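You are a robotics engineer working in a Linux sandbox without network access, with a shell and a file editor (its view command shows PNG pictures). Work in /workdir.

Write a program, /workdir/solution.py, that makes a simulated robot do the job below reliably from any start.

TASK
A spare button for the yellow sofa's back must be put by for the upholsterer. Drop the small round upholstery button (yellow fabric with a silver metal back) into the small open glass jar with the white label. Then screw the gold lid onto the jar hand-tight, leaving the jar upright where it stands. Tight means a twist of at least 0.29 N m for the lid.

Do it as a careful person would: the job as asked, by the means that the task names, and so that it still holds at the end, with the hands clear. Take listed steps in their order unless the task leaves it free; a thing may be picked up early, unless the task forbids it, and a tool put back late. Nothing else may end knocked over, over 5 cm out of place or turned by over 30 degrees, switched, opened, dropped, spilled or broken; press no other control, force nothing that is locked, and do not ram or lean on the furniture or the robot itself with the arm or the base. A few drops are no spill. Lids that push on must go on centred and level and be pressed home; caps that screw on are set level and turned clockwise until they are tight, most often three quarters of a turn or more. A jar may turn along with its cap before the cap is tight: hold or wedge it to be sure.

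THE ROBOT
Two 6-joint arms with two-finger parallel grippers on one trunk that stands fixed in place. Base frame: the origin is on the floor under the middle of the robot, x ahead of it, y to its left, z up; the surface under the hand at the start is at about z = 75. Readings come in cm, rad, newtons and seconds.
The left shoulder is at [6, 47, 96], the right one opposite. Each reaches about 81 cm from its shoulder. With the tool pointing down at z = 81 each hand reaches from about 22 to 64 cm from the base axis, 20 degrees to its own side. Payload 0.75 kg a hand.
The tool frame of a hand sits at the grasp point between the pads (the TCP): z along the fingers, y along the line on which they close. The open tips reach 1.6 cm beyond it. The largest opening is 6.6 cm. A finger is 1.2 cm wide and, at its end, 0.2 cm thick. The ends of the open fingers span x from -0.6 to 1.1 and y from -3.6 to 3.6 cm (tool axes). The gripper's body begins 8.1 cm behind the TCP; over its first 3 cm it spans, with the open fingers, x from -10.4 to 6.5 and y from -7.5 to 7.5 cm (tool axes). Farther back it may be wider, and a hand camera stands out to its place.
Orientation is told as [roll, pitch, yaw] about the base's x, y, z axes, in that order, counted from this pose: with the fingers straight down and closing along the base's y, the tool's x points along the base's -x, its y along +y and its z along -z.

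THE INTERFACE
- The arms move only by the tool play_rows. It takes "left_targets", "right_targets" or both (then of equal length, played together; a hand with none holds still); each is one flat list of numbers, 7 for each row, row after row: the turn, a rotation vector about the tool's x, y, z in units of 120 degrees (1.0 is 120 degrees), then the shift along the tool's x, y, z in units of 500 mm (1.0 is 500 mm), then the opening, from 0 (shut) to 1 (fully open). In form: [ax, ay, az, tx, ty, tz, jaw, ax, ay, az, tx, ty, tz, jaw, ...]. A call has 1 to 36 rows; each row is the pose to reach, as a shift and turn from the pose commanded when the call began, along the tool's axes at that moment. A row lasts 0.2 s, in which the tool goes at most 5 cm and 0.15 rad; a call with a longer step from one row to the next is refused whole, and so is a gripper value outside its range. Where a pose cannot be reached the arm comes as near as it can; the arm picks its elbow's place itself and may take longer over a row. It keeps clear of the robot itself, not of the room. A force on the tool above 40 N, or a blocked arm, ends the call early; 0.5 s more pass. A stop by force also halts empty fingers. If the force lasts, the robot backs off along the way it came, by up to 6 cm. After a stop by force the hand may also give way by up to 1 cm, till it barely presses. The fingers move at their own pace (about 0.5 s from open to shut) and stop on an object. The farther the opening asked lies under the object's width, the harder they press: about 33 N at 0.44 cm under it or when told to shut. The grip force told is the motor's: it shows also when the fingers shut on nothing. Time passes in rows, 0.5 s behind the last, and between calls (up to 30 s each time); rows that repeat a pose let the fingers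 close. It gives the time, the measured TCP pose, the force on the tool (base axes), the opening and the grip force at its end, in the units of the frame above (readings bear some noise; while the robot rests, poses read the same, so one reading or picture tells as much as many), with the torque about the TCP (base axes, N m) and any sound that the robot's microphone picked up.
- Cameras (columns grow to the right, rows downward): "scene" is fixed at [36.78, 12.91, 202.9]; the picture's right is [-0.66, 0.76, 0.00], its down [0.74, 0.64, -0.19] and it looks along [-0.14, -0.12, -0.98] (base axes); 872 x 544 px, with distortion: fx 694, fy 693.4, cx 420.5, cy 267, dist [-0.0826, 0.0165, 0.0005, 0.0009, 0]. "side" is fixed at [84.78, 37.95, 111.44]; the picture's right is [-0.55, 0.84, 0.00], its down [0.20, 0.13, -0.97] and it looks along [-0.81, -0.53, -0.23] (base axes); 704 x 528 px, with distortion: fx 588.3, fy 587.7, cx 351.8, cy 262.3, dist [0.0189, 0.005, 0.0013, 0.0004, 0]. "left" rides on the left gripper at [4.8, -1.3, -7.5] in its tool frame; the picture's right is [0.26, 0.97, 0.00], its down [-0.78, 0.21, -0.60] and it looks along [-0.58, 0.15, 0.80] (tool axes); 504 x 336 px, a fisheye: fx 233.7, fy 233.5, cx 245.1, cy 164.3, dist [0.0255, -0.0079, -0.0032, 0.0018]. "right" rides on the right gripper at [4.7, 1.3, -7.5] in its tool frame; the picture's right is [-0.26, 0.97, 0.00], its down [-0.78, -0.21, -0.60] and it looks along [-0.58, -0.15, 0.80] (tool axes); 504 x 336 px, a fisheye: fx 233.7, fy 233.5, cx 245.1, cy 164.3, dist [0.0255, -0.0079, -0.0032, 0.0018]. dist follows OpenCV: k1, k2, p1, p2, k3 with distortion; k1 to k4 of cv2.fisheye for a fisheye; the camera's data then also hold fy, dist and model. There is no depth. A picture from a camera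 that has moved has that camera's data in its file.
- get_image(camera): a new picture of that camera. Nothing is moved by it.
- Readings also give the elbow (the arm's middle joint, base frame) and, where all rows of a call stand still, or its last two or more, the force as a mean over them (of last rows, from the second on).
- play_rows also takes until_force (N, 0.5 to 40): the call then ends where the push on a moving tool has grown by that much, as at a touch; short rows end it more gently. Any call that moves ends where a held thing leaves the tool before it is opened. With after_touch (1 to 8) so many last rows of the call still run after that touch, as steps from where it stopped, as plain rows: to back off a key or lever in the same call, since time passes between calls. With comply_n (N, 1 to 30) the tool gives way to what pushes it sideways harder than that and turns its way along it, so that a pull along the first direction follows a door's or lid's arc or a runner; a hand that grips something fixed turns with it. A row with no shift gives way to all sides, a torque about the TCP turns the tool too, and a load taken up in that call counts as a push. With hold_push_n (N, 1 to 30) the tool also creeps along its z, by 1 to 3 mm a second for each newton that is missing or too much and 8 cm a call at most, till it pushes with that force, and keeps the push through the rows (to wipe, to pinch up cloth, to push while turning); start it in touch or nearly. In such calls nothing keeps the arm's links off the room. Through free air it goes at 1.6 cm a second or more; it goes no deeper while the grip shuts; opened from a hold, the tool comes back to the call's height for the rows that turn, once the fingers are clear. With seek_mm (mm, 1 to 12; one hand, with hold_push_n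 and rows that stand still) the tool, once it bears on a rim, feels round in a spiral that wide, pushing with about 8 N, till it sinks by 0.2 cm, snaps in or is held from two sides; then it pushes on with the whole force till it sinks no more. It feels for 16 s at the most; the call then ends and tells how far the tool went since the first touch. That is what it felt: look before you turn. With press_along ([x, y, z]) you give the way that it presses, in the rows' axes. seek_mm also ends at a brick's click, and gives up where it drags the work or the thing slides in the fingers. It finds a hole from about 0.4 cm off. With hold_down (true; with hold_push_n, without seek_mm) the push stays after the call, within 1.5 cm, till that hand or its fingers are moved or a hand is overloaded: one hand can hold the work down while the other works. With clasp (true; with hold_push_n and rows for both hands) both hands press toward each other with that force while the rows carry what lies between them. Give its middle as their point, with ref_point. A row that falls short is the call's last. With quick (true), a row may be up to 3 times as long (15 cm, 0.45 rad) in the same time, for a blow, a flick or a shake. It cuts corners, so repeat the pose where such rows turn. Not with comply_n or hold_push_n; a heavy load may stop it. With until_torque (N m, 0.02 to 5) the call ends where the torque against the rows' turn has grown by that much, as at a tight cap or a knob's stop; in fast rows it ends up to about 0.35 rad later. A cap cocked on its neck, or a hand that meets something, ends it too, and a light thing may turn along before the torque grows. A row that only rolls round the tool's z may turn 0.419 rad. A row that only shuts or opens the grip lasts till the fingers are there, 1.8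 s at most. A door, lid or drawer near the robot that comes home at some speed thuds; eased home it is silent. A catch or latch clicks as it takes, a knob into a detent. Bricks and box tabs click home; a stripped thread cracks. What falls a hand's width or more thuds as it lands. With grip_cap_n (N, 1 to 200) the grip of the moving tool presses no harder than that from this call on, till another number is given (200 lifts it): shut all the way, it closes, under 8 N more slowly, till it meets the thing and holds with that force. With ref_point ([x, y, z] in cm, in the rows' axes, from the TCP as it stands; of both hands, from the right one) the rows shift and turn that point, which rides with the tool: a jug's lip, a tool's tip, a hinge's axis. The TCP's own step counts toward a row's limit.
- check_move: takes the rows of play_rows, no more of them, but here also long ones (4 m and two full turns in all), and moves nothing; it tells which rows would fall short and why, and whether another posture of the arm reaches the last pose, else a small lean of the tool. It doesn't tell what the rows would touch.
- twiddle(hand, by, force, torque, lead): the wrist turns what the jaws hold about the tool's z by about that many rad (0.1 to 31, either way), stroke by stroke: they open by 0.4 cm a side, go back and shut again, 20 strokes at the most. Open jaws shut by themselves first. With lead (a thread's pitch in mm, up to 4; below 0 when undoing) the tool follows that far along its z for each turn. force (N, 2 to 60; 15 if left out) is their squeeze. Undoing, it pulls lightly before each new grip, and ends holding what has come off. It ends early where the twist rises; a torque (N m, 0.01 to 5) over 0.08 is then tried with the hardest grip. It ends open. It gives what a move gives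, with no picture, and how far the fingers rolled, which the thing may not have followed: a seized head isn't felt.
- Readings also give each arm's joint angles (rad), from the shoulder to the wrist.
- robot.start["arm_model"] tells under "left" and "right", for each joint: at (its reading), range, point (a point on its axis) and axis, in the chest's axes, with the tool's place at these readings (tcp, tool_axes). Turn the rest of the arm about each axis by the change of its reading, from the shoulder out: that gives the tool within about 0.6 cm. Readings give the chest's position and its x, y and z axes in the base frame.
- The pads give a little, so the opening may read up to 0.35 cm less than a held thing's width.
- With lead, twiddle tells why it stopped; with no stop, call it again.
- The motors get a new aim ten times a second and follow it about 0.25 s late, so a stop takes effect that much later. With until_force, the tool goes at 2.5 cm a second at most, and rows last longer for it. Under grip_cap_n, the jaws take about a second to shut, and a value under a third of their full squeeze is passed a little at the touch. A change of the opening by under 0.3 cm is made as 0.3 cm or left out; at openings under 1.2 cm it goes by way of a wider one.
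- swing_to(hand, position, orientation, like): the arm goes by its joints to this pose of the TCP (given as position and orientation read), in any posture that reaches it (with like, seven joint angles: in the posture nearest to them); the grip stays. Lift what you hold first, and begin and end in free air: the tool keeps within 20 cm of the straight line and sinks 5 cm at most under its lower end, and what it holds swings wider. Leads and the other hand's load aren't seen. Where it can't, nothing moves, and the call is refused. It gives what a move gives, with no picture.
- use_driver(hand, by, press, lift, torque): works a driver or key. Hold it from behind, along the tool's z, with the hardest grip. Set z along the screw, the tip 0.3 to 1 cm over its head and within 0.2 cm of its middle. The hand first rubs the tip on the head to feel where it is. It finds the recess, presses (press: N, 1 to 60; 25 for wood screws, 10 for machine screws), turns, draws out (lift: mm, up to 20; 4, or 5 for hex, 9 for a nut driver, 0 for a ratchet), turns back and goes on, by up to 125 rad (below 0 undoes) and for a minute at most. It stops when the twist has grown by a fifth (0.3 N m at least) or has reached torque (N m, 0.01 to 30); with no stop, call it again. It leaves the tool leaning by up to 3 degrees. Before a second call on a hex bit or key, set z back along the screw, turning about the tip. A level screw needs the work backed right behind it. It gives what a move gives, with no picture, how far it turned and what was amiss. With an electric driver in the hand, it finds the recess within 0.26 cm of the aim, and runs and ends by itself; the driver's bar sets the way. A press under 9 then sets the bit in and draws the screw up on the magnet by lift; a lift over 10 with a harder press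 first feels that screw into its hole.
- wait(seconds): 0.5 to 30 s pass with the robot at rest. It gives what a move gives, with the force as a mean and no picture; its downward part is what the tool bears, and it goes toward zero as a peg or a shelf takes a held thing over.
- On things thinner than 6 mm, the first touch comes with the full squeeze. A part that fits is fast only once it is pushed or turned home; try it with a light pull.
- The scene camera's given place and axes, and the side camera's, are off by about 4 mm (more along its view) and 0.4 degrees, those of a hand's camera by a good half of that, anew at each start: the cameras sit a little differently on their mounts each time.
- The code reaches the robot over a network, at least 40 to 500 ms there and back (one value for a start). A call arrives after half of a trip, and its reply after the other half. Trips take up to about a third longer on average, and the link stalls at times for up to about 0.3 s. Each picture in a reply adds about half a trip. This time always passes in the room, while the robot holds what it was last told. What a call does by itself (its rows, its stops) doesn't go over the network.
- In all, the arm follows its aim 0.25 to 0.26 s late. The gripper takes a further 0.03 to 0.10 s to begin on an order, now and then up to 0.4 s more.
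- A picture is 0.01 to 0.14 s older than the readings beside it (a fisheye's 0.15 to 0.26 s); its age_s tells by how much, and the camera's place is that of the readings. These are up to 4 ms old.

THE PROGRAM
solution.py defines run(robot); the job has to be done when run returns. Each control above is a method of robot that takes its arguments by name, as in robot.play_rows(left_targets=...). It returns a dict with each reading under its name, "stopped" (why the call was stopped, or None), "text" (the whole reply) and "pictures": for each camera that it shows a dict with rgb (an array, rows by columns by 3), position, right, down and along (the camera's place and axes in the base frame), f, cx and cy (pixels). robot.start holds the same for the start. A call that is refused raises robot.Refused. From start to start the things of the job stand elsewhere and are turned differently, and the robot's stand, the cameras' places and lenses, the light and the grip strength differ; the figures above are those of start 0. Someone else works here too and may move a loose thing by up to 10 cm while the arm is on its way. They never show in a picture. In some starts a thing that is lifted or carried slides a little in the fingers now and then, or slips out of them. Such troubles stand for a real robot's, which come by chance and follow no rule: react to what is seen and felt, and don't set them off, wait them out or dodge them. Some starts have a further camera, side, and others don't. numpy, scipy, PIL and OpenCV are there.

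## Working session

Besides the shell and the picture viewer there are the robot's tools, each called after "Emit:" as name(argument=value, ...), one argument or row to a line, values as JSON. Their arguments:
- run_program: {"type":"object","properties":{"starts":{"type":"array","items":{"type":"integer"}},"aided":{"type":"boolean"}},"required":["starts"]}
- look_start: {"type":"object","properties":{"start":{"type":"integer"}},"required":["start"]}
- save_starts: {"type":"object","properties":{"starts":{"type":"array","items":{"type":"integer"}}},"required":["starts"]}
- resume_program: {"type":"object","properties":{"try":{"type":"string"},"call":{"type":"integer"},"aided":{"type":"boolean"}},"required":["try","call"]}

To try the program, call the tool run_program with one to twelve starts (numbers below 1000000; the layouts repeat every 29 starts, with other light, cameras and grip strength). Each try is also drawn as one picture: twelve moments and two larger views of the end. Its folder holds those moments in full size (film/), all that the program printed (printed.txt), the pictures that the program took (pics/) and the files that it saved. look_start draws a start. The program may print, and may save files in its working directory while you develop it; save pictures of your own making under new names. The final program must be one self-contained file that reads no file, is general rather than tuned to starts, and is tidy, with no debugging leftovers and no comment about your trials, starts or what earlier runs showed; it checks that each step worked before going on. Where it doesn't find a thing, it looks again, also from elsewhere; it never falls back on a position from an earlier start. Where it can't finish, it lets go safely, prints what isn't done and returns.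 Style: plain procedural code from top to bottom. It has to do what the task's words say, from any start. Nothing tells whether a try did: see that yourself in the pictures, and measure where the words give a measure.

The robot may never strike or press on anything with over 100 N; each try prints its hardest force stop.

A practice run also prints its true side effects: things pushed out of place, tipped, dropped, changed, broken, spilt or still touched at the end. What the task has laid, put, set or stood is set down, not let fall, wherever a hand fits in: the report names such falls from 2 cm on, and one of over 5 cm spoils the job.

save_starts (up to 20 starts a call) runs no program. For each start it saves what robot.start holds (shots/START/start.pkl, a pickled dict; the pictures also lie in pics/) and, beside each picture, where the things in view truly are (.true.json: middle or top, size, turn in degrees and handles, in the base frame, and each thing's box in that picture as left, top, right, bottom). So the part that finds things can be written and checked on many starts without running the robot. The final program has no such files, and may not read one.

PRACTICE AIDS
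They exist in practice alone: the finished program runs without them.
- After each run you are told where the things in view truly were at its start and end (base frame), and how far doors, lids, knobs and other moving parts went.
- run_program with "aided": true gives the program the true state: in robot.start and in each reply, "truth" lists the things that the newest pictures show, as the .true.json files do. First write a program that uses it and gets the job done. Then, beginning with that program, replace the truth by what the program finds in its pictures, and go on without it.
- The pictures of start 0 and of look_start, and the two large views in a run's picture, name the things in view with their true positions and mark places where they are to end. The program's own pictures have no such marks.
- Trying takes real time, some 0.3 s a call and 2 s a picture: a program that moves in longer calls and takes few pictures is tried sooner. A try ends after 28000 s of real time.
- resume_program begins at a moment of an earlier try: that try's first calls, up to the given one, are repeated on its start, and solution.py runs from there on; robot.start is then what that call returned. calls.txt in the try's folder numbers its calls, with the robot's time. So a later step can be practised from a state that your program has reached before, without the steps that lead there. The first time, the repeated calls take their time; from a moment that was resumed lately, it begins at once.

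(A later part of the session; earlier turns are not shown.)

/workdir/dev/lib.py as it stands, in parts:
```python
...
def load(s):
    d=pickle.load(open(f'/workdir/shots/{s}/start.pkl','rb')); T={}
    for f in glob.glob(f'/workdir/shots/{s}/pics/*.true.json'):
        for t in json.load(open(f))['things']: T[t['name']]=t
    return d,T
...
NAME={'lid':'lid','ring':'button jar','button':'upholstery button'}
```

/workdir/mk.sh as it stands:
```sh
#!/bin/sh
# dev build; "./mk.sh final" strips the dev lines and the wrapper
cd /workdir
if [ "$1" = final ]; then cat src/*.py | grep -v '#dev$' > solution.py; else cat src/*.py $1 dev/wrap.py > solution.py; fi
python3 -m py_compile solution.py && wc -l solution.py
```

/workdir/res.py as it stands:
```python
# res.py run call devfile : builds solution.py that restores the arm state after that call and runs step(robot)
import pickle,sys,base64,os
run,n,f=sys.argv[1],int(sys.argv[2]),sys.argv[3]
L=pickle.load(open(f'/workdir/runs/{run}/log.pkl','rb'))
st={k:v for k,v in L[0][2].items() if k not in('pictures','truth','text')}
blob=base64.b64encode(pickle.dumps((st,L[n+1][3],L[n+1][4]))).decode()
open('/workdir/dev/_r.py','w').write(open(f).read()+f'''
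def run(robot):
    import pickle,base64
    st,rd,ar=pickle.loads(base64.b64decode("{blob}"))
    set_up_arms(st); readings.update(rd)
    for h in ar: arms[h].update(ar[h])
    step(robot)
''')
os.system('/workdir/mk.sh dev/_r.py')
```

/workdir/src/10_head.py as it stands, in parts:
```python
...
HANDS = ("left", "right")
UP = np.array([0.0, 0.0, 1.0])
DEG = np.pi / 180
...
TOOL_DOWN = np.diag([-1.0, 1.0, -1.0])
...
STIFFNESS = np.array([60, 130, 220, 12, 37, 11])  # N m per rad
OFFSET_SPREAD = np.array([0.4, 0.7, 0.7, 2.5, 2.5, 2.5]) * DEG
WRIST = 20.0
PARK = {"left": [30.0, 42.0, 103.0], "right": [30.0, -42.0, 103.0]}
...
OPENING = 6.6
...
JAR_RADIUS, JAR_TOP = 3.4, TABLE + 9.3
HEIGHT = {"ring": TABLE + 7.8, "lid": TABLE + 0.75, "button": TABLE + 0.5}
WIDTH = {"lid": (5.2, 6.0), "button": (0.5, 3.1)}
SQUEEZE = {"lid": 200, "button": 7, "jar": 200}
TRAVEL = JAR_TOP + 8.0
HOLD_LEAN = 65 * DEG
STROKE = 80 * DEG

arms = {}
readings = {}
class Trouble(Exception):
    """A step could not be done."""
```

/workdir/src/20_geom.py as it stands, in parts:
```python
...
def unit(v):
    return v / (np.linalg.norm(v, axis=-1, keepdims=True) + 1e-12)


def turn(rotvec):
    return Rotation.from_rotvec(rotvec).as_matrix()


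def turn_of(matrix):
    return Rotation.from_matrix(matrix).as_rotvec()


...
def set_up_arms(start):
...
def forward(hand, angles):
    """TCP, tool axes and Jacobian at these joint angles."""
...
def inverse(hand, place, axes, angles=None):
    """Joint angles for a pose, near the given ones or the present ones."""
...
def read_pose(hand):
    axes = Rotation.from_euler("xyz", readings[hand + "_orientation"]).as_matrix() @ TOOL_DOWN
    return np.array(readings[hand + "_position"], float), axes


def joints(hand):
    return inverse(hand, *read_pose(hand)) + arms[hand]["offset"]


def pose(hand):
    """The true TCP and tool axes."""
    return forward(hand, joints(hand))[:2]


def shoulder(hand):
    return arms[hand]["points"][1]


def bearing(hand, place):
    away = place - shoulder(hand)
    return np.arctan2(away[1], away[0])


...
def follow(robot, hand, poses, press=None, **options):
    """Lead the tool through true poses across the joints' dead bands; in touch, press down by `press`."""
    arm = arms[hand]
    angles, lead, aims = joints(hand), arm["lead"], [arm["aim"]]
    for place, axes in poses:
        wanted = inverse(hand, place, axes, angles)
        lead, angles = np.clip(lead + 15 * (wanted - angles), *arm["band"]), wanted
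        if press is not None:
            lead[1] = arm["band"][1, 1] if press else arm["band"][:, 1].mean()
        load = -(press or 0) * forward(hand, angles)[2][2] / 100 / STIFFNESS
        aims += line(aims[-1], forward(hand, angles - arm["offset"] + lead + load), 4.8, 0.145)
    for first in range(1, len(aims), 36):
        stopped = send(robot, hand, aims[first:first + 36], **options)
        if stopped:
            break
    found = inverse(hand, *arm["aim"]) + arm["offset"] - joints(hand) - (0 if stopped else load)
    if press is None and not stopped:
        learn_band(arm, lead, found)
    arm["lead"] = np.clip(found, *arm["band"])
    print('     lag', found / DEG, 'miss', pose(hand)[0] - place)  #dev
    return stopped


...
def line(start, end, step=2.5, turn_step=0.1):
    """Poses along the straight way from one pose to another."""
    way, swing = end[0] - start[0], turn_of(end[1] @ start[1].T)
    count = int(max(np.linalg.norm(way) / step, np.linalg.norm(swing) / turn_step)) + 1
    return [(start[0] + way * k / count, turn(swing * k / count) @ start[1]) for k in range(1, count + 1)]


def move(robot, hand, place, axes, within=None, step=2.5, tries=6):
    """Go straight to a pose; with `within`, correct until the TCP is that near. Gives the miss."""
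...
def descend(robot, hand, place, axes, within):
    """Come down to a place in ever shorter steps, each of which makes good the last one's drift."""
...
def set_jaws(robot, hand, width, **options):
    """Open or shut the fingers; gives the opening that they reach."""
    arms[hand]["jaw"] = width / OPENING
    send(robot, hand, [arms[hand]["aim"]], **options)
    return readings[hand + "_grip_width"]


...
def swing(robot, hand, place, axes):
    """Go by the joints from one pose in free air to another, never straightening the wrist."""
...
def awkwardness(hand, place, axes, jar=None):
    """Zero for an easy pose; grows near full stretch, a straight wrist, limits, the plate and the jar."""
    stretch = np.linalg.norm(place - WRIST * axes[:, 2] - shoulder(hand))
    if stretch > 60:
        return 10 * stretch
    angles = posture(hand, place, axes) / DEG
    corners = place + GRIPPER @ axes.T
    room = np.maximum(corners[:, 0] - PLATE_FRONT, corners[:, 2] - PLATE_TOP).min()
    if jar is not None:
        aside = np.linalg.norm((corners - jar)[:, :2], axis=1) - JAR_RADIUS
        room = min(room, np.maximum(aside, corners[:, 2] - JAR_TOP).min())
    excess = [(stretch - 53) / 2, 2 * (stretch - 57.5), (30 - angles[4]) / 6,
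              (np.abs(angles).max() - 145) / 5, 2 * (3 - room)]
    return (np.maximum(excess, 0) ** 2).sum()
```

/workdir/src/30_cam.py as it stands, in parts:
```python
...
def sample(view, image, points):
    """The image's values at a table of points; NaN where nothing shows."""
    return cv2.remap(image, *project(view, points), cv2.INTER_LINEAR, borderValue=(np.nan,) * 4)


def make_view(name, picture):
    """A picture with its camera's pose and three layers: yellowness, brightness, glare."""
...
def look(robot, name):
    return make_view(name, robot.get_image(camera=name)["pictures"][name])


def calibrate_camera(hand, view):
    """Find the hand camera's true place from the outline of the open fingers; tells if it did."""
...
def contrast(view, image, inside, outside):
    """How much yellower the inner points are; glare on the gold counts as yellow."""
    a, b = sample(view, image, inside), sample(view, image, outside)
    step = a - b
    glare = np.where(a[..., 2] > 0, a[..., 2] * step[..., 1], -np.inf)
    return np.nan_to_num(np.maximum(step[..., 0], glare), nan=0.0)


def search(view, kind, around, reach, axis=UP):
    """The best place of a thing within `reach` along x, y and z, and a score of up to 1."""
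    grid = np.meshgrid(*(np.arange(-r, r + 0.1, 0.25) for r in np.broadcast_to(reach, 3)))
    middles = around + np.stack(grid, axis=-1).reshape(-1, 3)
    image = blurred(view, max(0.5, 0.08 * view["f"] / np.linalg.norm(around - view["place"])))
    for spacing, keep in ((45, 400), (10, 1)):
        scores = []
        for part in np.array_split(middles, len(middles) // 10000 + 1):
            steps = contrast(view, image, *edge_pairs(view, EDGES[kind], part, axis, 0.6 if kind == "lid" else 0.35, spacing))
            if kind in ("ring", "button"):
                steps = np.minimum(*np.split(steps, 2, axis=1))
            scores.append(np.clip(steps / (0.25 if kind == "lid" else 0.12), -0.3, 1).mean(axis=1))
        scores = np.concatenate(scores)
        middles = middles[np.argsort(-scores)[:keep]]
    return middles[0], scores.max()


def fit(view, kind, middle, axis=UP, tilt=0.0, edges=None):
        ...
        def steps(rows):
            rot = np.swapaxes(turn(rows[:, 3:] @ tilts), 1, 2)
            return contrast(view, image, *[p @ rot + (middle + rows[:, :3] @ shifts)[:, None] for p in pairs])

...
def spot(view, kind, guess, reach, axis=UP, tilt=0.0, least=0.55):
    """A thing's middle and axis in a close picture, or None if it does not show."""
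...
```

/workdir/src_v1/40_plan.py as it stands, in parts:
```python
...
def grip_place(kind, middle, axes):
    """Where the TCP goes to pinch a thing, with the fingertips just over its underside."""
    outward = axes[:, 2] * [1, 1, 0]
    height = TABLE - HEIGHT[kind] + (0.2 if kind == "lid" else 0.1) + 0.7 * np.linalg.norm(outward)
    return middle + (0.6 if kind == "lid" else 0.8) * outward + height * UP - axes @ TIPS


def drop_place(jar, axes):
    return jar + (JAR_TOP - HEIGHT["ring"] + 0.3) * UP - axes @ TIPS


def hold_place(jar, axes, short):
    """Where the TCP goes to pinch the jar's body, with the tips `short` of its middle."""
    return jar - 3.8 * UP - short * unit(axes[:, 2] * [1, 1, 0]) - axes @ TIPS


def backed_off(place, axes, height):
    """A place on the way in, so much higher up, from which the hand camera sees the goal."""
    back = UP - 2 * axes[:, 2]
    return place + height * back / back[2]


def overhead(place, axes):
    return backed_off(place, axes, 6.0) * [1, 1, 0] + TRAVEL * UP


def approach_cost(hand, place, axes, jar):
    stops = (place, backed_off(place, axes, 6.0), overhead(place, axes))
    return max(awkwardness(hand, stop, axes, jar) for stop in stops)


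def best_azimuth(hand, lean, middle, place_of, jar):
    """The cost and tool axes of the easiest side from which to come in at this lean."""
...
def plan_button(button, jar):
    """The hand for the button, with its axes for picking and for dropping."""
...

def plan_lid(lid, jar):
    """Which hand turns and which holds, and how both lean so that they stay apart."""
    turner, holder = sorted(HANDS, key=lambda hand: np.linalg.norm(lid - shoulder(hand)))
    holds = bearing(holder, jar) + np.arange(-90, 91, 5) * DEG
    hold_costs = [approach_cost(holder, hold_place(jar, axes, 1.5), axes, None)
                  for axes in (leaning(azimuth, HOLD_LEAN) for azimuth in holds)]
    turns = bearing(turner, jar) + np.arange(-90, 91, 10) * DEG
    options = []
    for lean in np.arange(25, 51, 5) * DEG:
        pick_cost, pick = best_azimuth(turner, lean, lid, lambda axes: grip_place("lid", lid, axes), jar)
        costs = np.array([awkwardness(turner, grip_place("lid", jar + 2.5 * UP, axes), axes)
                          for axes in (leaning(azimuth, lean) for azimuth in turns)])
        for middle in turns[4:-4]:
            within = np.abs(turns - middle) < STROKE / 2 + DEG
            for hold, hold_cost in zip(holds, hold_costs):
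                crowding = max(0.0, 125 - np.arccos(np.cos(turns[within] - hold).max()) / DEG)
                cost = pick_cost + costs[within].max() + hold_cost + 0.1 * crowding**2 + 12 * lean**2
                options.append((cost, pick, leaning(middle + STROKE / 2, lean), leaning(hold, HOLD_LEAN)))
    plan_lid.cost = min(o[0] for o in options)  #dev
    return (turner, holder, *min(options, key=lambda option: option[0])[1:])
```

View /workdir/v/a.png

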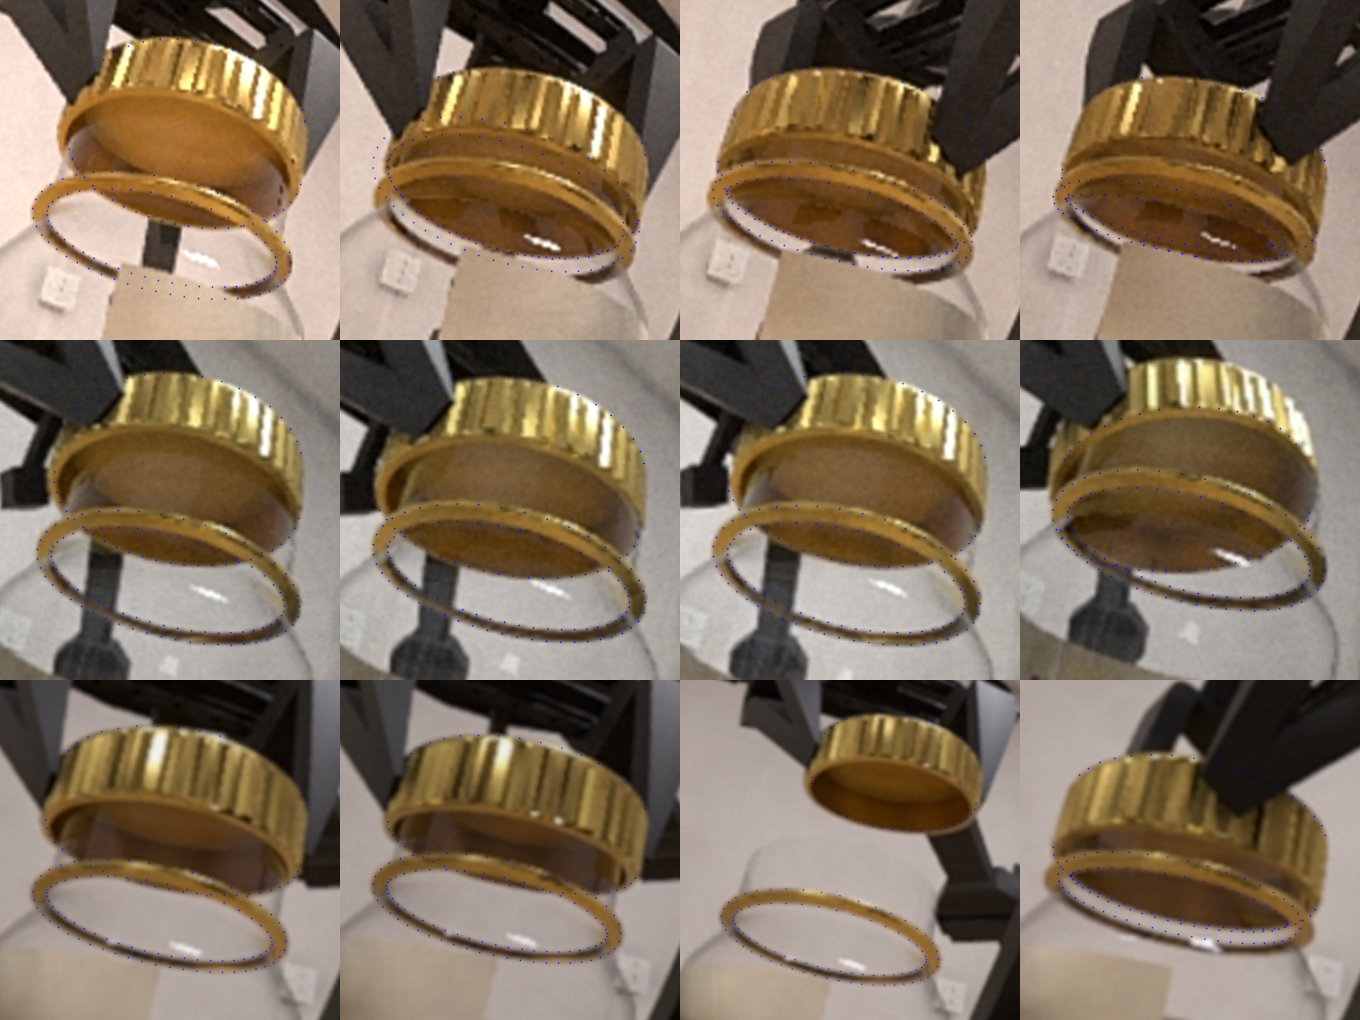

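```bash
cd /workdir && python3 - <<'E'
def sub(f,a,b):
    s=open(f).read(); assert a in s,(f,a); open(f,'w').write(s.replace(a,b))
h='src/10_head.py'
sub(h,'[0.4, 0.7, 0.7, 2.5, 2.5, 2.5]','[0.8, 1.0, 1.4, 2.3, 1.8, 3.2]')
sub(h,'STROKE = 80','STROKE = 60')
c='src/30_cam.py'
sub(c,'''def search(view''','''def difference(view, image, inside, outside):
    """How much the inner points differ from the outer ones in any way."""
    step = sample(view, image, inside) - sample(view, image, outside)
    return np.nan_to_num(np.hypot(step[..., 0], 0.6 * step[..., 1]))


def search(view''')
sub(c,'''            return contrast(view, image, *[p @ rot''','''            return (difference if kind == "ring" else contrast)(view, image, *[p @ rot''')
p='src/40_plan.py'
sub(p,'jar - 3.8 * UP','jar - 3.2 * UP')
s=open(p).read(); i=s.index('def plan_lid')
s=s[:i]+'''def plan_lid(lid, jar):
    """Which hand turns and which holds, and how both lean so that they stay apart."""
    turner, holder = sorted(HANDS, key=lambda hand: np.linalg.norm(lid - shoulder(hand)))
    holds = bearing(holder, jar) + np.arange(-90, 91, 5) * DEG
    hold_costs = [approach_cost(holder, hold_place(jar, axes, 0.0), axes, None)
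                  for axes in (leaning(azimuth, HOLD_LEAN) for azimuth in holds)]
    turns = bearing(turner, jar) + np.arange(-90, 91, 10) * DEG
    options = []
    for lean in np.arange(25, 56, 5) * DEG:
        pick_cost, pick = best_azimuth(turner, lean, lid, lambda axes: grip_place("lid", lid, axes), jar)
        costs = np.array([awkwardness(turner, grip_place("lid", jar + 3.0 * UP, axes), axes)
                          for axes in (leaning(azimuth, lean) for azimuth in turns)])
        for middle in turns[3:-3]:
            within = np.abs(turns - middle) < STROKE / 2 + DEG
            for hold, hold_cost in zip(holds, hold_costs):
                crowding = max(0.0, 125 - np.arccos(np.cos(turns[within] - hold).max()) / DEG)
                cost = pick_cost + costs[within].max() + hold_cost + 0.1 * crowding**2 + 10 * lean**2
                options.append((cost, pick, leaning(middle + STROKE / 2, lean), leaning(hold, HOLD_LEAN)))
    plan_lid.cost = min(o[0] for o in options)  #dev
    return (turner, holder, *min(options, key=lambda option: option[0])[1:])


'''
open(p,'w').write(s)
sub('src/20_geom.py','2 * (stretch - 57.5)','2 * (stretch - 56)')
E
cat > t13.py <<'E'
exec(open('dev/lib.py').read())
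az=lambda a:round(np.arctan2(a[1,2],a[0,2])/DEG); ln=lambda a:round(np.arccos(-a[2,2])/DEG)
st=lambda h,p,a:'%.1f'%np.linalg.norm(p-20*a[:,2]-shoulder(h))
for s in range(29):
    d,T=load(s); set_up_arms(d); at={k:np.r_[T[NAME[k]]['centre'][:2],HEIGHT[k]] for k in NAME}
    t,h,pick,first,hold=plan_lid(at['lid'],at['ring']); last=turn(-STROKE*UP)@first
    bh,bp,bd=plan_button(at['button'],at['ring'])
    print(s,'j',at['ring'][:2].round(),'l',at['lid'][:2].round(),t[0],'lean',ln(first),'pick',az(pick),'first',az(first),'hold',az(hold),'st',*[st(t,grip_place('lid',at['ring']+3*UP,a),a) for a in(first,last)],st(h,hold_place(at['ring'],hold,0),hold),'c%.0f'%plan_lid.cost,'| b',at['button'][:2].round(),bh[0],ln(bp),'c%.0f'%plan_button.cost)
E
time python3 t13.py | sed 's/  */ /g; s/\. / /g; s/\.\]/]/g'
```

```text
0 j [36 2] l [ 35 -17] r lean 25 pick 1 first 68 hold -126 st 49.7 53.0 51.5 c2 | b [34 15] l 15 c0
1 j [28 4] l [ 35 -12] r lean 25 pick 5 first 66 hold -148 st 48.0 52.7 51.1 c2 | b [48 15] l 15 c0
2 j [36 1] l [ 40 -12] r lean 25 pick 91 first 68 hold -127 st 48.9 52.2 51.7 c2 | b [47 2] l 45 c3
3 j [37 10] l [ 40 -12] r lean 35 pick 1 first 92 hold -136 st 55.2 55.2 50.8 c5 | b [51 8] l 25 c0
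4 j [39 -5] l [ 30 -12] r lean 25 pick 101 first 82 hold -107 st 47.5 47.5 51.7 c2 | b [44 10] l 25 c0
5 j [33 -8] l [ 40 -17] r lean 25 pick 86 first 126 hold -109 st 46.0 40.0 49.7 c2 | b [50 3] l 25 c1
6 j [26 0] l [ 47 -12] r lean 25 pick 10 first 47 hold -147 st 44.5 51.5 51.3 c2 | b [36 11] l 15 c0
7 j [32 7] l [ 40 -12] r lean 25 pick 1 first 94 hold -137 st 53.5 53.5 48.7 c2 | b [44 8] l 25 c1
8 j [52 4] l [ 40 -12] r lean 50 pick 1 first 78 hold -103 st 55.9 55.9 56.7 c21 | b [32 17] l 35 c1
9 j [46 -8] l [ 35 -17] r lean 25 pick 91 first 104 hold -84 st 52.5 47.8 52.7 c2 | b [30 -2] r 15 c0
10 j [27 -1] l [ 35 -12] r lean 25 pick 95 first 45 hold -141 st 44.1 51.1 51.3 c2 | b [38 16] l 15 c0
11 j [ 46 -13] l [ 35 -17] r lean 25 pick 1 first 110 hold -77 st 50.8 44.8 54.9 c4 | b [26 4] r 35 c1
12 j [33 -2] l [ 40 -17] r lean 25 pick -4 first 69 hold -126 st 45.0 48.3 51.7 c2 | b [30 8] l 15 c0
13 j [44 -8] l [ 35 -12] r lean 25 pick 5 first 95 hold -90 st 50.4 47.2 53.0 c2 | b [47 20] l 35 c3
14 j [41 5] l [ 35 -12] r lean 30 pick 5 first 86 hold -121 st 54.4 54.4 51.9 c3 | b [35 18] l 15 c0
15 j [46 2] l [ 40 -12] r lean 35 pick 1 first 81 hold -103 st 53.9 53.9 52.1 c4 | b [37 6] l 25 c0
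16 j [41 9] l [30 -7] r lean 40 pick 104 first 88 hold -122 st 55.2 55.2 51.2 c6 | b [38 26] l 5 c0
17 j [43 -0] l [ 35 -12] r lean 25 pick 5 first 81 hold -107 st 53.3 53.3 52.2 c2 | b [30 -1] r 25 c1
18 j [41 -5] l [ 35 -17] r lean 25 pick 91 first 80 hold -106 st 48.2 48.2 52.8 c2 | b [46 7] l 25 c1
19 j [ 46 -12] l [ 35 -17] r lean 25 pick 1 first 111 hold -81 st 51.2 45.2 54.9 c3 | b [36 -8] r 15 c0
20 j [49 -2] l [ 40 -17] r lean 35 pick -4 first 86 hold -99 st 54.2 51.8 55.4 c6 | b [33 12] l 35 c1
21 j [39 -2] l [ 35 -12] r lean 25 pick 95 first 74 hold -117 st 48.2 49.8 52.8 c2 | b [39 13] l 25 c0
22 j [46 -4] l [ 35 -12] r lean 25 pick 5 first 87 hold -97 st 53.1 51.4 53.6 c2 | b [46 5] l 35 c1
23 j [41 2] l [ 35 -17] r lean 25 pick 91 first 85 hold -117 st 54.2 54.2 52.0 c3 | b [48 15] l 15 c0
24 j [29 -3] l [ 35 -17] r lean 25 pick 91 first 52 hold -136 st 42.0 48.0 52.4 c2 | b [30 9] l 15 c0
25 j [39 -1] l [ 35 -12] r lean 25 pick 95 first 74 hold -115 st 49.5 51.2 52.2 c2 | b [34 19] l 25 c1
26 j [35 2] l [ 35 -12] r lean 25 pick 5 first 70 hold -127 st 49.4 52.6 50.7 c2 | b [38 11] l 15 c0
27 j [43 0] l [ 30 -17] r lean 25 pick 111 first 82 hold -107 st 53.3 53.3 51.6 c2 | b [23 1] l 25 c2
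28 j [35 -3] l [ 35 -17] r lean 25 pick 91 first 66 hold -120 st 45.1 48.4 51.6 c2 | b [42 -1] l 45 c3
real	0m56.325s
user	0m56.300s
sys	0m0.107s
```

```bash
cd /workdir && cat runs/013_start0/printed.txt | tail -8; python3 - <<'E'
import pickle
L=pickle.load(open('runs/013_start0/log.pkl','rb'))
for i in (113,115,129):
    print([t for t in L[i][2]['truth'] if t['name'] in('lid',)])
print(L[115][2]['text']); print(L[115][2].keys())
print([(i,L[i][2]['left_grip_width'],L[i][2]['left_position'][2]) for i in range(46,107,4) if 'left_position' in L[i][2]])
L=pickle.load(open('runs/013_start15/log.pkl','rb'))
print([(i,L[i][2]['left_grip_width'],L[i][2]['left_position'][2]) for i in list(range(47,152,8))+[151,152] if 'left_position' in L[i][2]])
E
```

```text
!seat 1.29 [-0.1 -0.1  4.5]
!t 236.0 255.0 -126.0 6.49 
!t 255.0 261.0 -129.0 6.4 : the torque grew by
!t 261.0 262.0 -129.0 6.25  the torque grew by 
[{'name': 'lid', 'centre': [35.3, 0.9, 84.0], 'size': [5.8, 5.7, 1.5], 'yaw': 112.0, 'tilt': 1, 'foot_top_z': [83.1, 84.8]}]
[{'name': 'lid', 'centre': [35.1, 0.9, 84.0], 'size': [5.8, 5.7, 1.5], 'yaw': 103.0, 'tilt': 1, 'foot_top_z': [83.1, 84.8]}]
[{'name': 'lid', 'centre': [35.0, 0.8, 84.0], 'size': [5.8, 5.7, 1.5], 'yaw': 102.0, 'tilt': 2, 'foot_top_z': [83.1, 84.9]}]
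t: 231.9
left_position: [36.21, 2.5, 78.52]
left_orientation: [-0.003, -1.098, -2.258]
left_force: [-2.2, 0.3, 0.4]
left_torque: [0.06, -0.16, 0.28]
left_grip_width: 6.4
left_gripper_force: 27.6
left_joint angles: [0.639, 1.014, 0.0, 1.248, 1.166, 1.312, -2.222]
left_elbow: [29.01, 29.9, 106.82]
right_position: [35.8, 0.37, 85.23]
right_orientation: [-0.005, -0.356, -0.381]
right_force: [1.7, 4.0, 1.2]
right_torque: [-0.17, 0.15, -0.07]
right_grip_width: 5.59
right_gripper_force: 31.7
right_joint angles: [1.134, 0.836, 0.0, 0.995, -0.367, 1.312, 1.609]
right_elbow: [17.09, -23.21, 111.7]
right joints allow a turn about the tool's z of: [1.396, -4.538]
chest position: [-0.01, -0.01, 96.02]
chest axes: [[1.0, 0.0, 0.0], [0.0, 1.0, 0.0], [0.0, 0.0, 1.0]]
stopped in row 10 (right hand): the torque grew by the amount asked; the commanded pose is now the measured one
dict_keys(['stopped', 'text', 't', 'left_position', 'left_orientation', 'left_force', 'left_torque', 'left_grip_width', 'left_gripper_force', 'left_joint angles', 'left_elbow', 'right_position', 'right_orientation', 'right_force', 'right_torque', 'right_grip_width', 'right_gripper_force', 'right_joint angles', 'right_elbow', "right joints allow a turn about the tool's z of", 'chest position', 'chest axes', 'stopped in row 10 (right hand)', 'truth', 'pictures'])
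[(46, 6.31, 78.96), (54, 6.31, 79.13), (58, 6.31, 79.19), (62, 6.31, 79.21), (66, 6.31, 79.31), (70, 6.31, 79.31), (74, 6.31, 79.33), (78, 6.29, 79.3), (86, 6.11, 79.17), (90, 6.11, 79.22), (94, 6.08, 79.11), (102, 6.08, 79.33), (106, 6.04, 79.12)]
[(47, 6.38, 79.65), (63, 6.38, 79.66), (71, 6.38, 79.63), (79, 6.37, 79.63), (87, 6.37, 79.65), (95, 6.37, 79.63), (103, 6.37, 79.62), (111, 6.34, 79.68), (119, 6.34, 79.65), (127, 6.27, 79.7), (135, 6.27, 79.68), (143, 6.19, 79.64), (151, 6.16, 79.62), (151, 6.16, 79.62), (152, 0.0, 79.34)]
```

```bash
cd /workdir && cat > src/50_task.py <<'E'
# ------------------------------------------------------------------- steps

def learn_offsets(hand, kind, middle, axis):
    """Fit the joints' offsets so that all things seen stand upright, at their height and in one place.

    Gives the newly seen middle as it lies under these offsets.
    """
    arm = arms[hand]
    tcp, tool = pose(hand)
    arm["sightings"].append((kind, joints(hand) - arm["offset"], (middle - tcp) @ tool, axis @ tool))

    def placed(offset):
        rows = []
        for kind, angles, middle, axis in arm["sightings"]:
            tcp, tool, _ = forward(hand, angles + offset)
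            rows.append([*(tcp + tool @ middle - HEIGHT[kind] * UP), *(tool @ axis)[:2]])
        return np.array(rows)

    stayed = np.linalg.norm(np.diff(placed(arm["offset"])[:, :2], axis=0), axis=1) < 2.0

    def misfit(offset):
        rows = placed(offset)
        wander = np.diff(rows[:, :2], axis=0)[stayed]
        return np.r_[wander.ravel() / 0.15, rows[:, 2] / 0.2, rows[:, 3:].ravel() / (1.3 * DEG), offset / OFFSET_SPREAD]

    arm["offset"] = least_squares(misfit, arm["offset"], loss="soft_l1", x_scale=DEG, xtol=1e-3).x
    print('offset', hand, arm["offset"] / DEG, 'res', placed(arm["offset"])[-1, 2:] / [1, DEG, DEG])  #dev
    return placed(arm["offset"])[-1, :3] + HEIGHT[kind] * UP


def see(robot, hand, kind, guess, reach=(3.5, 3.5, 1.5)):
    """Where the hand's camera finds a thing that stands on the table."""
    found = spot(look(robot, hand), kind, guess, reach, tilt=0.05)
    if not found or np.linalg.norm(found[0] - guess) > 4:
        raise Trouble(f"the {kind} is not where it was seen")
    return found[0] if kind == "button" else learn_offsets(hand, kind, *found)


def home_in(robot, hand, kind, middle, axes, stops):
    """Come nearer stop by stop, looking at each until the thing stays where it was seen."""
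    for offset, steady in stops:
        for _ in range(4):
            move(robot, hand, middle + offset, axes, within=0.6, tries=2)
            before, middle = middle, see(robot, hand, kind, middle)
            if np.linalg.norm(middle - before) < steady:
                break
        else:
            raise Trouble(f"the {kind} does not stay in one place")
    return middle


def survey_jar(robot, hand, jar, axes):
    """Look into the jar's mouth along the fingers; gives the middle of its ring."""
    offset = -8.0 * axes[:, 2]
    swing(robot, hand, (jar + offset) * [1, 1, 0] + TRAVEL * UP, axes)
    return home_in(robot, hand, "ring", jar, axes, [(offset, 1.0)])


def withdraw(robot, hand):
    """Back out the way in and rise over everything."""
    place, axes = pose(hand)
    if place[2] < TRAVEL - 2:
        back = backed_off(place, axes, min(6.0, TRAVEL - place[2])), axes
        follow(robot, hand, line((place, axes), back, 1.5) + line(back, (back[0] * [1, 1, 0] + TRAVEL * UP, axes)))


def park(robot, hand):
    withdraw(robot, hand)
    swing(robot, hand, np.array(PARK[hand]), TOOL_DOWN)


def relax(robot, hand):
    """Take the strain out of the joints, so that the hand neither creeps nor springs away."""
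    arms[hand]["lead"] = arms[hand]["band"].mean(axis=0)
    follow(robot, hand, [pose(hand)], press=0)


def holds(hand, kind):
    return WIDTH[kind][0] < readings[hand + "_grip_width"] < WIDTH[kind][1] and arms[hand]["jaw"] == 0


def pick_up(robot, hand, kind, middle, axes):
    """Pinch a thing that lies on the table and lift it."""
    offset = grip_place(kind, np.zeros(3), axes)
    withdraw(robot, hand)
    swing(robot, hand, overhead(middle + offset, axes), axes)
    stops = [(backed_off(offset, axes, height), steady) for height, steady in ((6.0, 1.5), (3.0, 0.25))]
    middle = home_in(robot, hand, kind, middle, axes, stops)
    descend(robot, hand, middle + offset + 1.7 * UP, axes, 0.2)
    descend(robot, hand, middle + offset, axes, 0.2)
    found = spot(look(robot, hand), kind, middle, (1.0, 1.0, 0.0), least=0.3)
    if not found or np.linalg.norm(found[0] - middle) > 0.7:
        raise Trouble(f"the {kind} is not between the fingers")
    set_jaws(robot, hand, 0.0, grip_cap_n=SQUEEZE[kind])
    place, axes = pose(hand)
    move(robot, hand, place + 2.0 * UP, axes, step=1.0)
    if not holds(hand, kind):
        raise Trouble(f"the fingers missed the {kind}")
    withdraw(robot, hand)


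def drop_button(robot, button, jar):
    hand, pick, drop = plan_button(button, jar)
    jar = survey_jar(robot, hand, jar, drop)
    pick_up(robot, hand, "button", button, pick)
    offset = drop_place(np.zeros(3), drop)
    jar = survey_jar(robot, hand, jar, drop)
    jar = home_in(robot, hand, "ring", jar, drop, [(offset + 1.5 * UP, 0.3)])
    descend(robot, hand, jar + offset, drop, 0.2)
    set_jaws(robot, hand, readings[hand + "_grip_width"] + 0.8)
    move(robot, hand, jar + offset + 3 * UP, drop)
    set_jaws(robot, hand, OPENING)
    look(robot, hand)  #dev
    park(robot, hand)
    look(robot, "scene")  #dev


def stand_by_jar(robot, hand, jar, axes):
    """Bring the open fingers before the jar's body; gives the middle of its ring."""
    jar = survey_jar(robot, hand, jar, turn(20 * DEG * axes[:, 1]) @ axes)
    stops = [(hold_place(np.zeros(3), axes, short), steady) for short, steady in ((6.0, 1.0), (3.2, 0.3))]
    return home_in(robot, hand, "ring", jar, axes, stops)


def pinch_jar(robot, hand, jar, axes):
    """The jar is a little wider than the jaws open: pinch it as near its middle as the tips get."""
    for _ in range(4):
        jar = see(robot, hand, "ring", jar)
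        move(robot, hand, hold_place(jar, axes, 2.4), axes, within=0.15, step=0.5, tries=3)
        move(robot, hand, hold_place(jar, axes, 1.5), axes, step=0.3)
        move(robot, hand, hold_place(jar, axes, 0.5), axes, step=0.2)
        jar = see(robot, hand, "ring", jar)
        miss = (pose(hand)[0] - hold_place(jar, pose(hand)[1], 0.8)) * [1, 1, 0]
        print('pinch miss', miss @ axes)  #dev
        if np.linalg.norm(miss) < 0.35 and set_jaws(robot, hand, 0.0, grip_cap_n=SQUEEZE["jar"]) > 6.2:
            relax(robot, hand)
            return jar
        set_jaws(robot, hand, OPENING)
    raise Trouble("the jar could not be held")


def renew_pinch(robot, hand, axes):
    """Follow the jar where it has crept toward the fingertips."""
    for _ in range(3):
        width = readings[hand + "_grip_width"]
        if width > 6.36:
            return
        if width < 5.7:
            raise Trouble("the jar slipped out of the fingers")
        set_jaws(robot, hand, OPENING)
        ahead = np.sqrt(JAR_RADIUS**2 - (width / 2 + 0.09)**2) - 0.65
        move(robot, hand, pose(hand)[0] + ahead * unit(axes[:, 2] * [1, 1, 0]), axes, step=0.2)
        set_jaws(robot, hand, 0.0)
        relax(robot, hand)


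def turned(middle, start, angle, step):
    """Poses of a turn about the vertical through a point."""
    turns = turn(np.outer(np.linspace(0, angle, int(abs(angle) / step) + 2)[1:], UP))
    return [(middle + rot @ (start[0] - middle), rot @ start[1]) for rot in turns]


def close_jar(robot, lid, jar):
    turner, holder, pick, first, hold = plan_lid(lid, jar)
    held = stand_by_jar(robot, holder, jar, hold)
    jar = survey_jar(robot, turner, jar, turn(-STROKE * UP) @ first)
    jar = survey_jar(robot, turner, jar, first)
    pick_up(robot, turner, "lid", lid, pick)
    before = held
    held = pinch_jar(robot, holder, held, hold)
    held = see(robot, holder, "ring", held)
    jar = jar + (held - before) * [1, 1, 0]
    offset = grip_place("lid", np.zeros(3), first)
    swing(robot, turner, (jar + offset) * [1, 1, 0] + TRAVEL * UP, first)
    true = lambda: np.array(_TRUTH['lid']['centre']) - _TRUTH['button jar']['centre'] - 3.17 * UP
    for attempt in range(4):
        for height in (6.5, 5.0, 4.0, 3.2, 2.6):
            descend(robot, turner, jar + offset + height * UP, first, 0.15)
            look(robot, turner)
            look(robot, holder)
            print('hover', height, pose(turner)[0] - offset - jar, true())
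            jar = pose(turner)[0] - offset - true()
        move(robot, turner, jar + offset + 1.6 * UP, first, step=0.15)
        look(robot, holder)
        follow(robot, turner, [pose(turner)] * 3, press=3)
        look(robot, turner)
        look(robot, holder)
        print('!seat', true())  #dev
        if true()[2] < 1.8:
            break
    rel = lambda: (_TRUTH['lid']['yaw'] - _TRUTH['button jar']['yaw']) % 360
    rel0 = rel()
    tight = 0
    for stroke in range(9):
        now = pose(turner)
        stopped = follow(robot, turner, turned(now[0] - offset, (now[0], first), -STROKE, 0.03), press=7, until_torque=0.4 + 0.25 * tight)
        done = -turn_of(pose(turner)[1] @ now[1].T)[2]
        lid = pose(turner)[0] - turn(-done * UP) @ offset
        look(robot, holder)
        print('!t %d' % (done / DEG), (rel0 - rel()) % 360, _TRUTH['button jar']['yaw'], readings[holder + '_grip_width'], str(stopped)[36:43])  #dev
        tight += bool(stopped)
        relax(robot, turner)
        set_jaws(robot, turner, OPENING)
        place, axes = pose(turner)
        move(robot, turner, place + 2.2 * UP, axes, step=1.0)
        if tight > 1:
            break
        renew_pinch(robot, holder, hold)
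        move(robot, turner, lid + backed_off(offset, first, 2.5), first)
        look(robot, holder)
        look(robot, turner)
        print('regrip', lid, _TRUTH['lid']['centre'])
        if stroke == 0:
            bridge = lid - _TRUTH['lid']['centre']
        lid = bridge + _TRUTH['lid']['centre']
        descend(robot, turner, lid + offset, first, 0.2)
        look(robot, turner)
        set_jaws(robot, turner, 0.0)
    set_jaws(robot, holder, OPENING)
    place, axes = pose(holder)
    move(robot, holder, place - 3.5 * unit(axes[:, 2] * [1, 1, 0]), axes, step=0.4)
    park(robot, turner)
    look(robot, holder)
    park(robot, holder)
    look(robot, "scene")


def run(robot):
    set_up_arms(robot.start)
    for hand in HANDS:
        calibrate_camera(hand, make_view(hand, robot.start["pictures"][hand]))
    for hand in HANDS:
        park(robot, hand)
    view = look(robot, "scene")
    at = {kind: search(view, kind, np.array([40.0, 0.0, HEIGHT[kind]]), (20, 40, 0))[0] for kind in HEIGHT}
    for _ in range(3):
        try:
            drop_button(robot, at["button"], at["ring"])
            break
        except Trouble as trouble:
            print("!", trouble)
            for hand in HANDS:
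                park(robot, hand)
            view = look(robot, "scene")
            at = {kind: search(view, kind, np.array([40.0, 0.0, HEIGHT[kind]]), (20, 40, 0))[0] for kind in HEIGHT}
    close_jar(robot, at["lid"], at["ring"])
E
sed -i 's/else arm\["band"\]\[:, 1\].mean()/else arm["band"][:, 1] @ [0.35, 0.65]/' src/20_geom.py && ./mk.sh
```

```text
818 solution.py
```

Emit:
run_program(
  starts=[15,3,11],
  aided=true,
)

```text
start 15: the program ran to its end; ended at 313 s after 167 calls; force stops 0; side effects: none; picture: runs/015_start15/film.png
truly, at the start (base frame, cm): upholstery button middle [37.4, 5.6, 75.8], turned 82.0 degrees; button jar middle [46.0, 1.9, 79.6], turned 76.0 degrees; lid middle [40.0, -12.0, 75.7], turned -90.0 degrees; spare sofa leg middle [65.0, -6.0, 87.9], turned -86.0 degrees; spare corner block middle [65.0, -6.0, 76.9], turned -86.0 degrees
truly, at the end (base frame, cm): upholstery button middle [46.8, 0.6, 76.2], turned 33.0 degrees; button jar middle [46.7, 0.2, 79.6], turned 54.0 degrees; lid middle [46.7, 0.2, 83.9], turned 59.0 degrees; fabric swatch middle [64.6, 12.9, 75.1], its own corners [[58.4, 19.8, 75.2], [57.8, 6.8, 75.1], [70.7, 6.1, 75.1], [71.3, 19.1, 75.1]], 100% lying open; spare sofa leg middle [65.0, -6.0, 87.9], turned -86.0 degrees; spare corner block middle [65.0, -6.0, 76.9], turned -86.0 degrees; sewing drawer middle [52.0, 24.7, 63.7], slid to 0.0 (shut 0.0, open 32.0); fabric swatch middle [64.6, 28.9, 75.1], its own corners [[57.9, 35.3, 75.1], [58.3, 22.4, 75.1], [71.2, 22.6, 75.1], [70.8, 35.5, 75.1]], 100% lying open; scrubbing brush middle [79.0, 30.3, 79.2], turned -94.0 degrees; pressing board middle [67.8, -33.0, 75.7], turned -90.0 degrees; armrest cover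 middle [68.0, -33.4, 76.5], its own corners [[55.6, -17.7, 76.5], [55.7, -47.1, 76.5], [78.4, -48.1, 76.9], [78.4, -18.9, 76.6]], 100% lying open; fabric swatch middle [64.6, 44.9, 75.1], its own corners [[58.6, 52.0, 75.1], [57.6, 39.1, 75.1], [70.5, 37.9, 75.1], [71.5, 50.8, 75.2]], 100% lying open; dial middle [90.0, 18.0, 79.8], turned to 0.0 degrees (shut 0.0, open 355.0); kitchen timer middle [90.0, 18.0, 76.7], turned -90.0 degrees
truly, parts that move: sewing drawer slides from 0 (shut) to 320 (open) mm: 0 at the start, 0 to 0 on the way, 0 at the end; dial turns from 0 (shut) to 355 (open) degrees: 0 at the start, 0 to 0 on the way, 0 at the end; linen drawer slides from 0 (shut) to 320 (open) mm: 0 at the start, 0 to 0 on the way, 0 at the end
!seat [0.   0.   1.33]
!t 60 60.0 75.0 6.43 
!t 60 121.0 75.0 6.43 
!t 60 181.0 75.0 6.42 
!t 60 241.0 75.0 6.4 
!t 50 269.0 54.0 0.0 eld thi
!EXC <run_path>.Trouble: the jar slipped out of the fingers

start 3: the program ran to its end; ended at 269 s after 189 calls; force stops 0; side effects: none; picture: runs/015_start3/film.png
truly, at the start (base frame, cm): upholstery button middle [51.0, 7.5, 75.8], turned -62.0 degrees; button jar middle [36.6, 9.8, 79.6], turned 1.0 degrees; lid middle [40.0, -12.0, 75.7], turned -90.0 degrees; spare sofa leg middle [65.0, -6.0, 87.9], turned -86.0 degrees; fabric swatch middle [64.6, 12.9, 75.1], its own corners [[58.4, 19.7, 75.2], [57.8, 6.8, 75.1], [70.7, 6.1, 75.1], [71.3, 19.0, 75.1]], 100% lying open; fabric swatch middle [64.6, 28.9, 75.1], its own corners [[57.9, 35.3, 75.1], [58.3, 22.4, 75.1], [71.2, 22.6, 75.1], [70.8, 35.5, 75.1]], 100% lying open; spare corner block middle [65.0, -6.0, 76.9], turned -86.0 degrees; sewing drawer middle [52.0, 24.7, 63.7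], slid to 0.0 (shut 0.0, open 32.0)
truly, at the end (base frame, cm): upholstery button middle [34.9, 9.0, 76.2], turned -121.0 degrees; button jar middle [34.9, 8.6, 79.6], turned -19.0 degrees; lid middle [34.9, 8.6, 83.9], turned 60.0 degrees; sewing drawer middle [52.0, 24.7, 63.7], slid to 0.0 (shut 0.0, open 32.0); fabric swatch middle [64.6, 12.9, 75.1], its own corners [[58.4, 19.7, 75.2], [57.8, 6.8, 75.1], [70.7, 6.1, 75.1], [71.3, 19.0, 75.1]], 100% lying open; fabric swatch middle [64.6, 28.9, 75.1], its own corners [[57.9, 35.3, 75.1], [58.3, 22.4, 75.1], [71.2, 22.6, 75.1], [70.8, 35.5, 75.1]], 100% lying open; spare corner block middle [65.0, -6.0, 76.9], turned -86.0 degrees; spare sofa leg middle [65.0, -6.0, 87.9], turned -86.0 degrees; fabric swatch middle [64.6, 44.9, 75.1], its own corners [[58.6, 52.0, 75.1], [57.6, 39.0, 75.1], [70.5, 37.9, 75.1], [71.5, 50.8, 75.2]], 100% lying open; scrubbing brush middle [79.0, 30.3, 79.2], turned -94.0 degrees
truly, parts that move: sewing drawer slides from 0 (shut) to 320 (open) mm: 0 at the start, 0 to 0 on the way, 0 at the end; dial turns from 0 (shut) to 355 (open) degrees: 0 at the start, 0 to 0 on the way, 0 at the end; linen drawer slides from 0 (shut) to 320 (open) mm: 0 at the start, 0 to 0 on the way, 0 at the end
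!seat [0.   0.2  2.03]
!seat [0.   0.   1.53]
!t 60 61.0 13.0 6.24 
!t 59 121.0 13.0 6.46 
!t 60 180.0 13.0 6.44 
!t 59 240.0 13.0 6.42 
!t 55 271.0 -18.0 0.0 eld thi
!EXC <run_path>.Trouble: the jar slipped out of the fingers

start 11: the program ran to its end; ended at 235 s after 163 calls; force stops 0; side effects: none; picture: runs/015_start11/film.png
truly, at the start (base frame, cm): upholstery button middle [26.3, 4.0, 75.8], turned -128.0 degrees; button jar middle [45.9, -13.3, 79.6], turned 157.0 degrees; lid middle [35.0, -17.0, 75.7], turned -90.0 degrees; spare sofa leg middle [60.0, -11.0, 87.9], turned -86.0 degrees; armrest cover middle [63.0, -38.4, 76.5], its own corners [[50.6, -22.7, 76.5], [50.7, -52.1, 76.5], [73.4, -53.1, 76.9], [73.4, -23.9, 76.6]], 100% lying open; fabric swatch middle [59.6, 7.9, 75.1], its own corners [[53.4, 14.8, 75.2], [52.8, 1.8, 75.1], [65.7, 1.1, 75.1], [66.3, 14.1, 75.1]], 100% lying open; pressing board middle [62.8, -38.0, 75.7], turned -90.0 degrees
truly, at the end (base frame, cm): upholstery button middle [47.0, -15.9, 76.2], turned 121.0 degrees; button jar middle [47.5, -15.9, 79.6], turned 132.0 degrees; lid middle [47.5, -15.9, 83.9], turned 97.0 degrees; spare sofa leg middle [60.0, -11.0, 87.9], turned -86.0 degrees; spare corner block middle [60.0, -11.0, 76.9], turned -86.0 degrees; fabric swatch middle [59.6, 7.9, 75.1], its own corners [[53.4, 14.8, 75.2], [52.8, 1.8, 75.1], [65.7, 1.1, 75.1], [66.3, 14.1, 75.1]], 100% lying open; pressing board middle [62.8, -38.0, 75.7], turned -90.0 degrees; armrest cover middle [63.0, -38.4, 76.5], its own corners [[50.6, -22.7, 76.5], [50.7, -52.1, 76.5], [73.4, -53.1, 76.9], [73.4, -23.9, 76.6]], 100% lying open; sewing drawer middle [47.0, 19.7, 63.7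], slid to 0.0 (shut 0.0, open 32.0); fabric swatch middle [59.6, 23.9, 75.1], its own corners [[52.9, 30.3, 75.1], [53.3, 17.4, 75.1], [66.2, 17.6, 75.1], [65.8, 30.5, 75.1]], 100% lying open; coaster middle [88.0, -21.5, 75.3], turned -90.0 degrees; tall glass middle [91.0, -9.0, 83.8], turned -90.0 degrees
truly, parts that move: sewing drawer slides from 0 (shut) to 320 (open) mm: 0 at the start, 0 to 0 on the way, 0 at the end; linen drawer slides from 0 (shut) to 320 (open) mm: 0 at the start, 0 to 0 on the way, 0 at the end
!seat [0.1  0.   1.33]
!t 59 61.0 162.0 6.47 
!t 60 121.0 162.0 6.45 
!t 59 181.0 162.0 6.45 
!t 60 242.0 162.0 6.45 
!t 60 270.0 132.0 0.0 eld thi
!EXC <run_path>.Trouble: the jar slipped out of the fingers
```

```bash
cd /workdir && python3 show.py 015_start11 146 163 | cut -c1-170; cat > dev/e21.py <<'E'
def step(robot):
    t,h='right','left'
    now=pose(t); offset=grip_place('lid',np.zeros(3),now[1]); mid=now[0]-offset
    look(robot,h)
    rel = lambda: (_TRUTH['lid']['yaw'] - _TRUTH['button jar']['yaw']) % 360
    r0=rel()
    P=turned(mid,now,-57*DEG,1*DEG)
    for k in range(0,len(P)-2,3):
        st=follow(robot,t,P[k:k+3]+[P[k+2]],press=7)
        R=read_pose(t)[1]; lag=(inverse(t,*arms[t]['aim'])+arms[t]['offset']-joints(t))/DEG
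        print('X',k+3,'%.1f'%(-turn_of(pose(t)[1]@now[1].T)[2]/DEG),(r0-rel())%360,_TRUTH['button jar']['yaw'],_TRUTH['button jar']['tilt'],'Tz',readings[t+'_torque'][2],'T6 %.2f'%(-np.array(readings[t+'_torque'])@R[:,2]),'lag',lag[3:],readings[h+'_grip_width'],readings[h+'_torque'][2])
        if st: break
E
grep -n 'w5\.[56].* g3' runs/015_start11/out.txt | tail -3 | cut -c1-60
```

```text
#146 r35 p[46.04 -13.55 85.25] F13,9,19 T0.02 w5.62 g33 j[46.1 -13.7 79.6]y162t0 l[46.1 -13.7 83.9]y155t0
#147 pic left
!t 60 242.0 162.0 6.45
#148 r1 p[46.05 -13.55 85.25] F2,2,-0 T0.01 w5.62 g33 j[46.1 -13.8 79.6]y162t0 l[46.1 -13.8 83.9]y155t0
#149 r1 p[46.06 -13.57 85.24] F4,1,-0 T-0.04 j[46.1 -13.8 79.7]y162t0
#150 r5 p[46.09 -13.6 87.64] F-1,0,-9 T-0.04
#151 r13 p[46.38 -14.43 88.04] F-19,-10,-0 T-0.22
#152 pic left
#153 pic right
regrip [46.49 -12.95 84.18] [46.1, -13.8, 83.9]
#154 r5 p[45.97 -13.86 86.23] F-0,-1,4 T0.12
#155 r4 p[46.0 -13.77 85.64] F3,2,6 T0.16
#156 r3 p[46.04 -13.8 85.25] F2,2,5 T0.18
#157 pic right
#158 r1 p[46.03 -13.8 85.22] F-6,-3,5 T-0.11 w5.62 g32
#159 r35 p[47.47 -15.65 85.16] F1,0,1 T0.0 w5.59 g32 u[47.0 -15.9 76.2]y121t0 j[47.5 -15.9 79.7]y132t0 l[47.5 -15.9 83.9]y97t0 stopped in row 35 (left hand): the held thi
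#160 pic left
!t 60 270.0 132.0 0.0 eld thi
#161 r1 p[47.48 -15.65 85.17] F1,1,2 T-0.01 w5.59 g32 u[47.0 -15.9 76.3]y121t0 stopped in row 1 (left hand): the held thing left the tool; the commanded pose is now the m
#162 r1 p[47.51 -15.63 85.18] F3,1,2 T-0.04 u[47.0 -15.9 76.2]y121t0 j[47.5 -15.9 79.6]y132t0
#163 r5 p[47.59 -15.66 87.75] F-2,-0,-9 T-0.04
Traceback (most recent call last):
File "solution.py", line 815, in run
with _cl.redirect_stdout(buf): _run(_Rob(robot))
~~~~^^^^^^^^^^^^^
File "solution.py", line 788, in run
close_jar(robot, at["lid"], at["ring"])
~~~~~~~~~^^^^^^^^^^^^^^^^^^^^^^^^^^^^^^
File "solution.py", line 750, in close_jar
renew_pinch(robot, holder, hold)
~~~~~~~~~~~^^^^^^^^^^^^^^^^^^^^^
File "solution.py", line 691, in renew_pinch
raise Trouble("the jar slipped out of the fingers")
<run_path>.Trouble: the jar slipped out of the fingers
!EXC <run_path>.Trouble: the jar slipped out of the fingers
304:  #158 t223 r1 p[46.03 -13.8 85.22] F[-6.1 -2.9 4.6] T[0
305:  #159 t231 r35 p[47.47 -15.65 85.16] F[0.8 0.2 1.1] T[-
309:  #161 t232 r1 p[47.48 -15.65 85.17] F[1.1 0.7 2.1] T[-0
```

```bash
cd /workdir && python3 res.py 015_start11 158 dev/e21.py
```

```text
837 solution.py
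```

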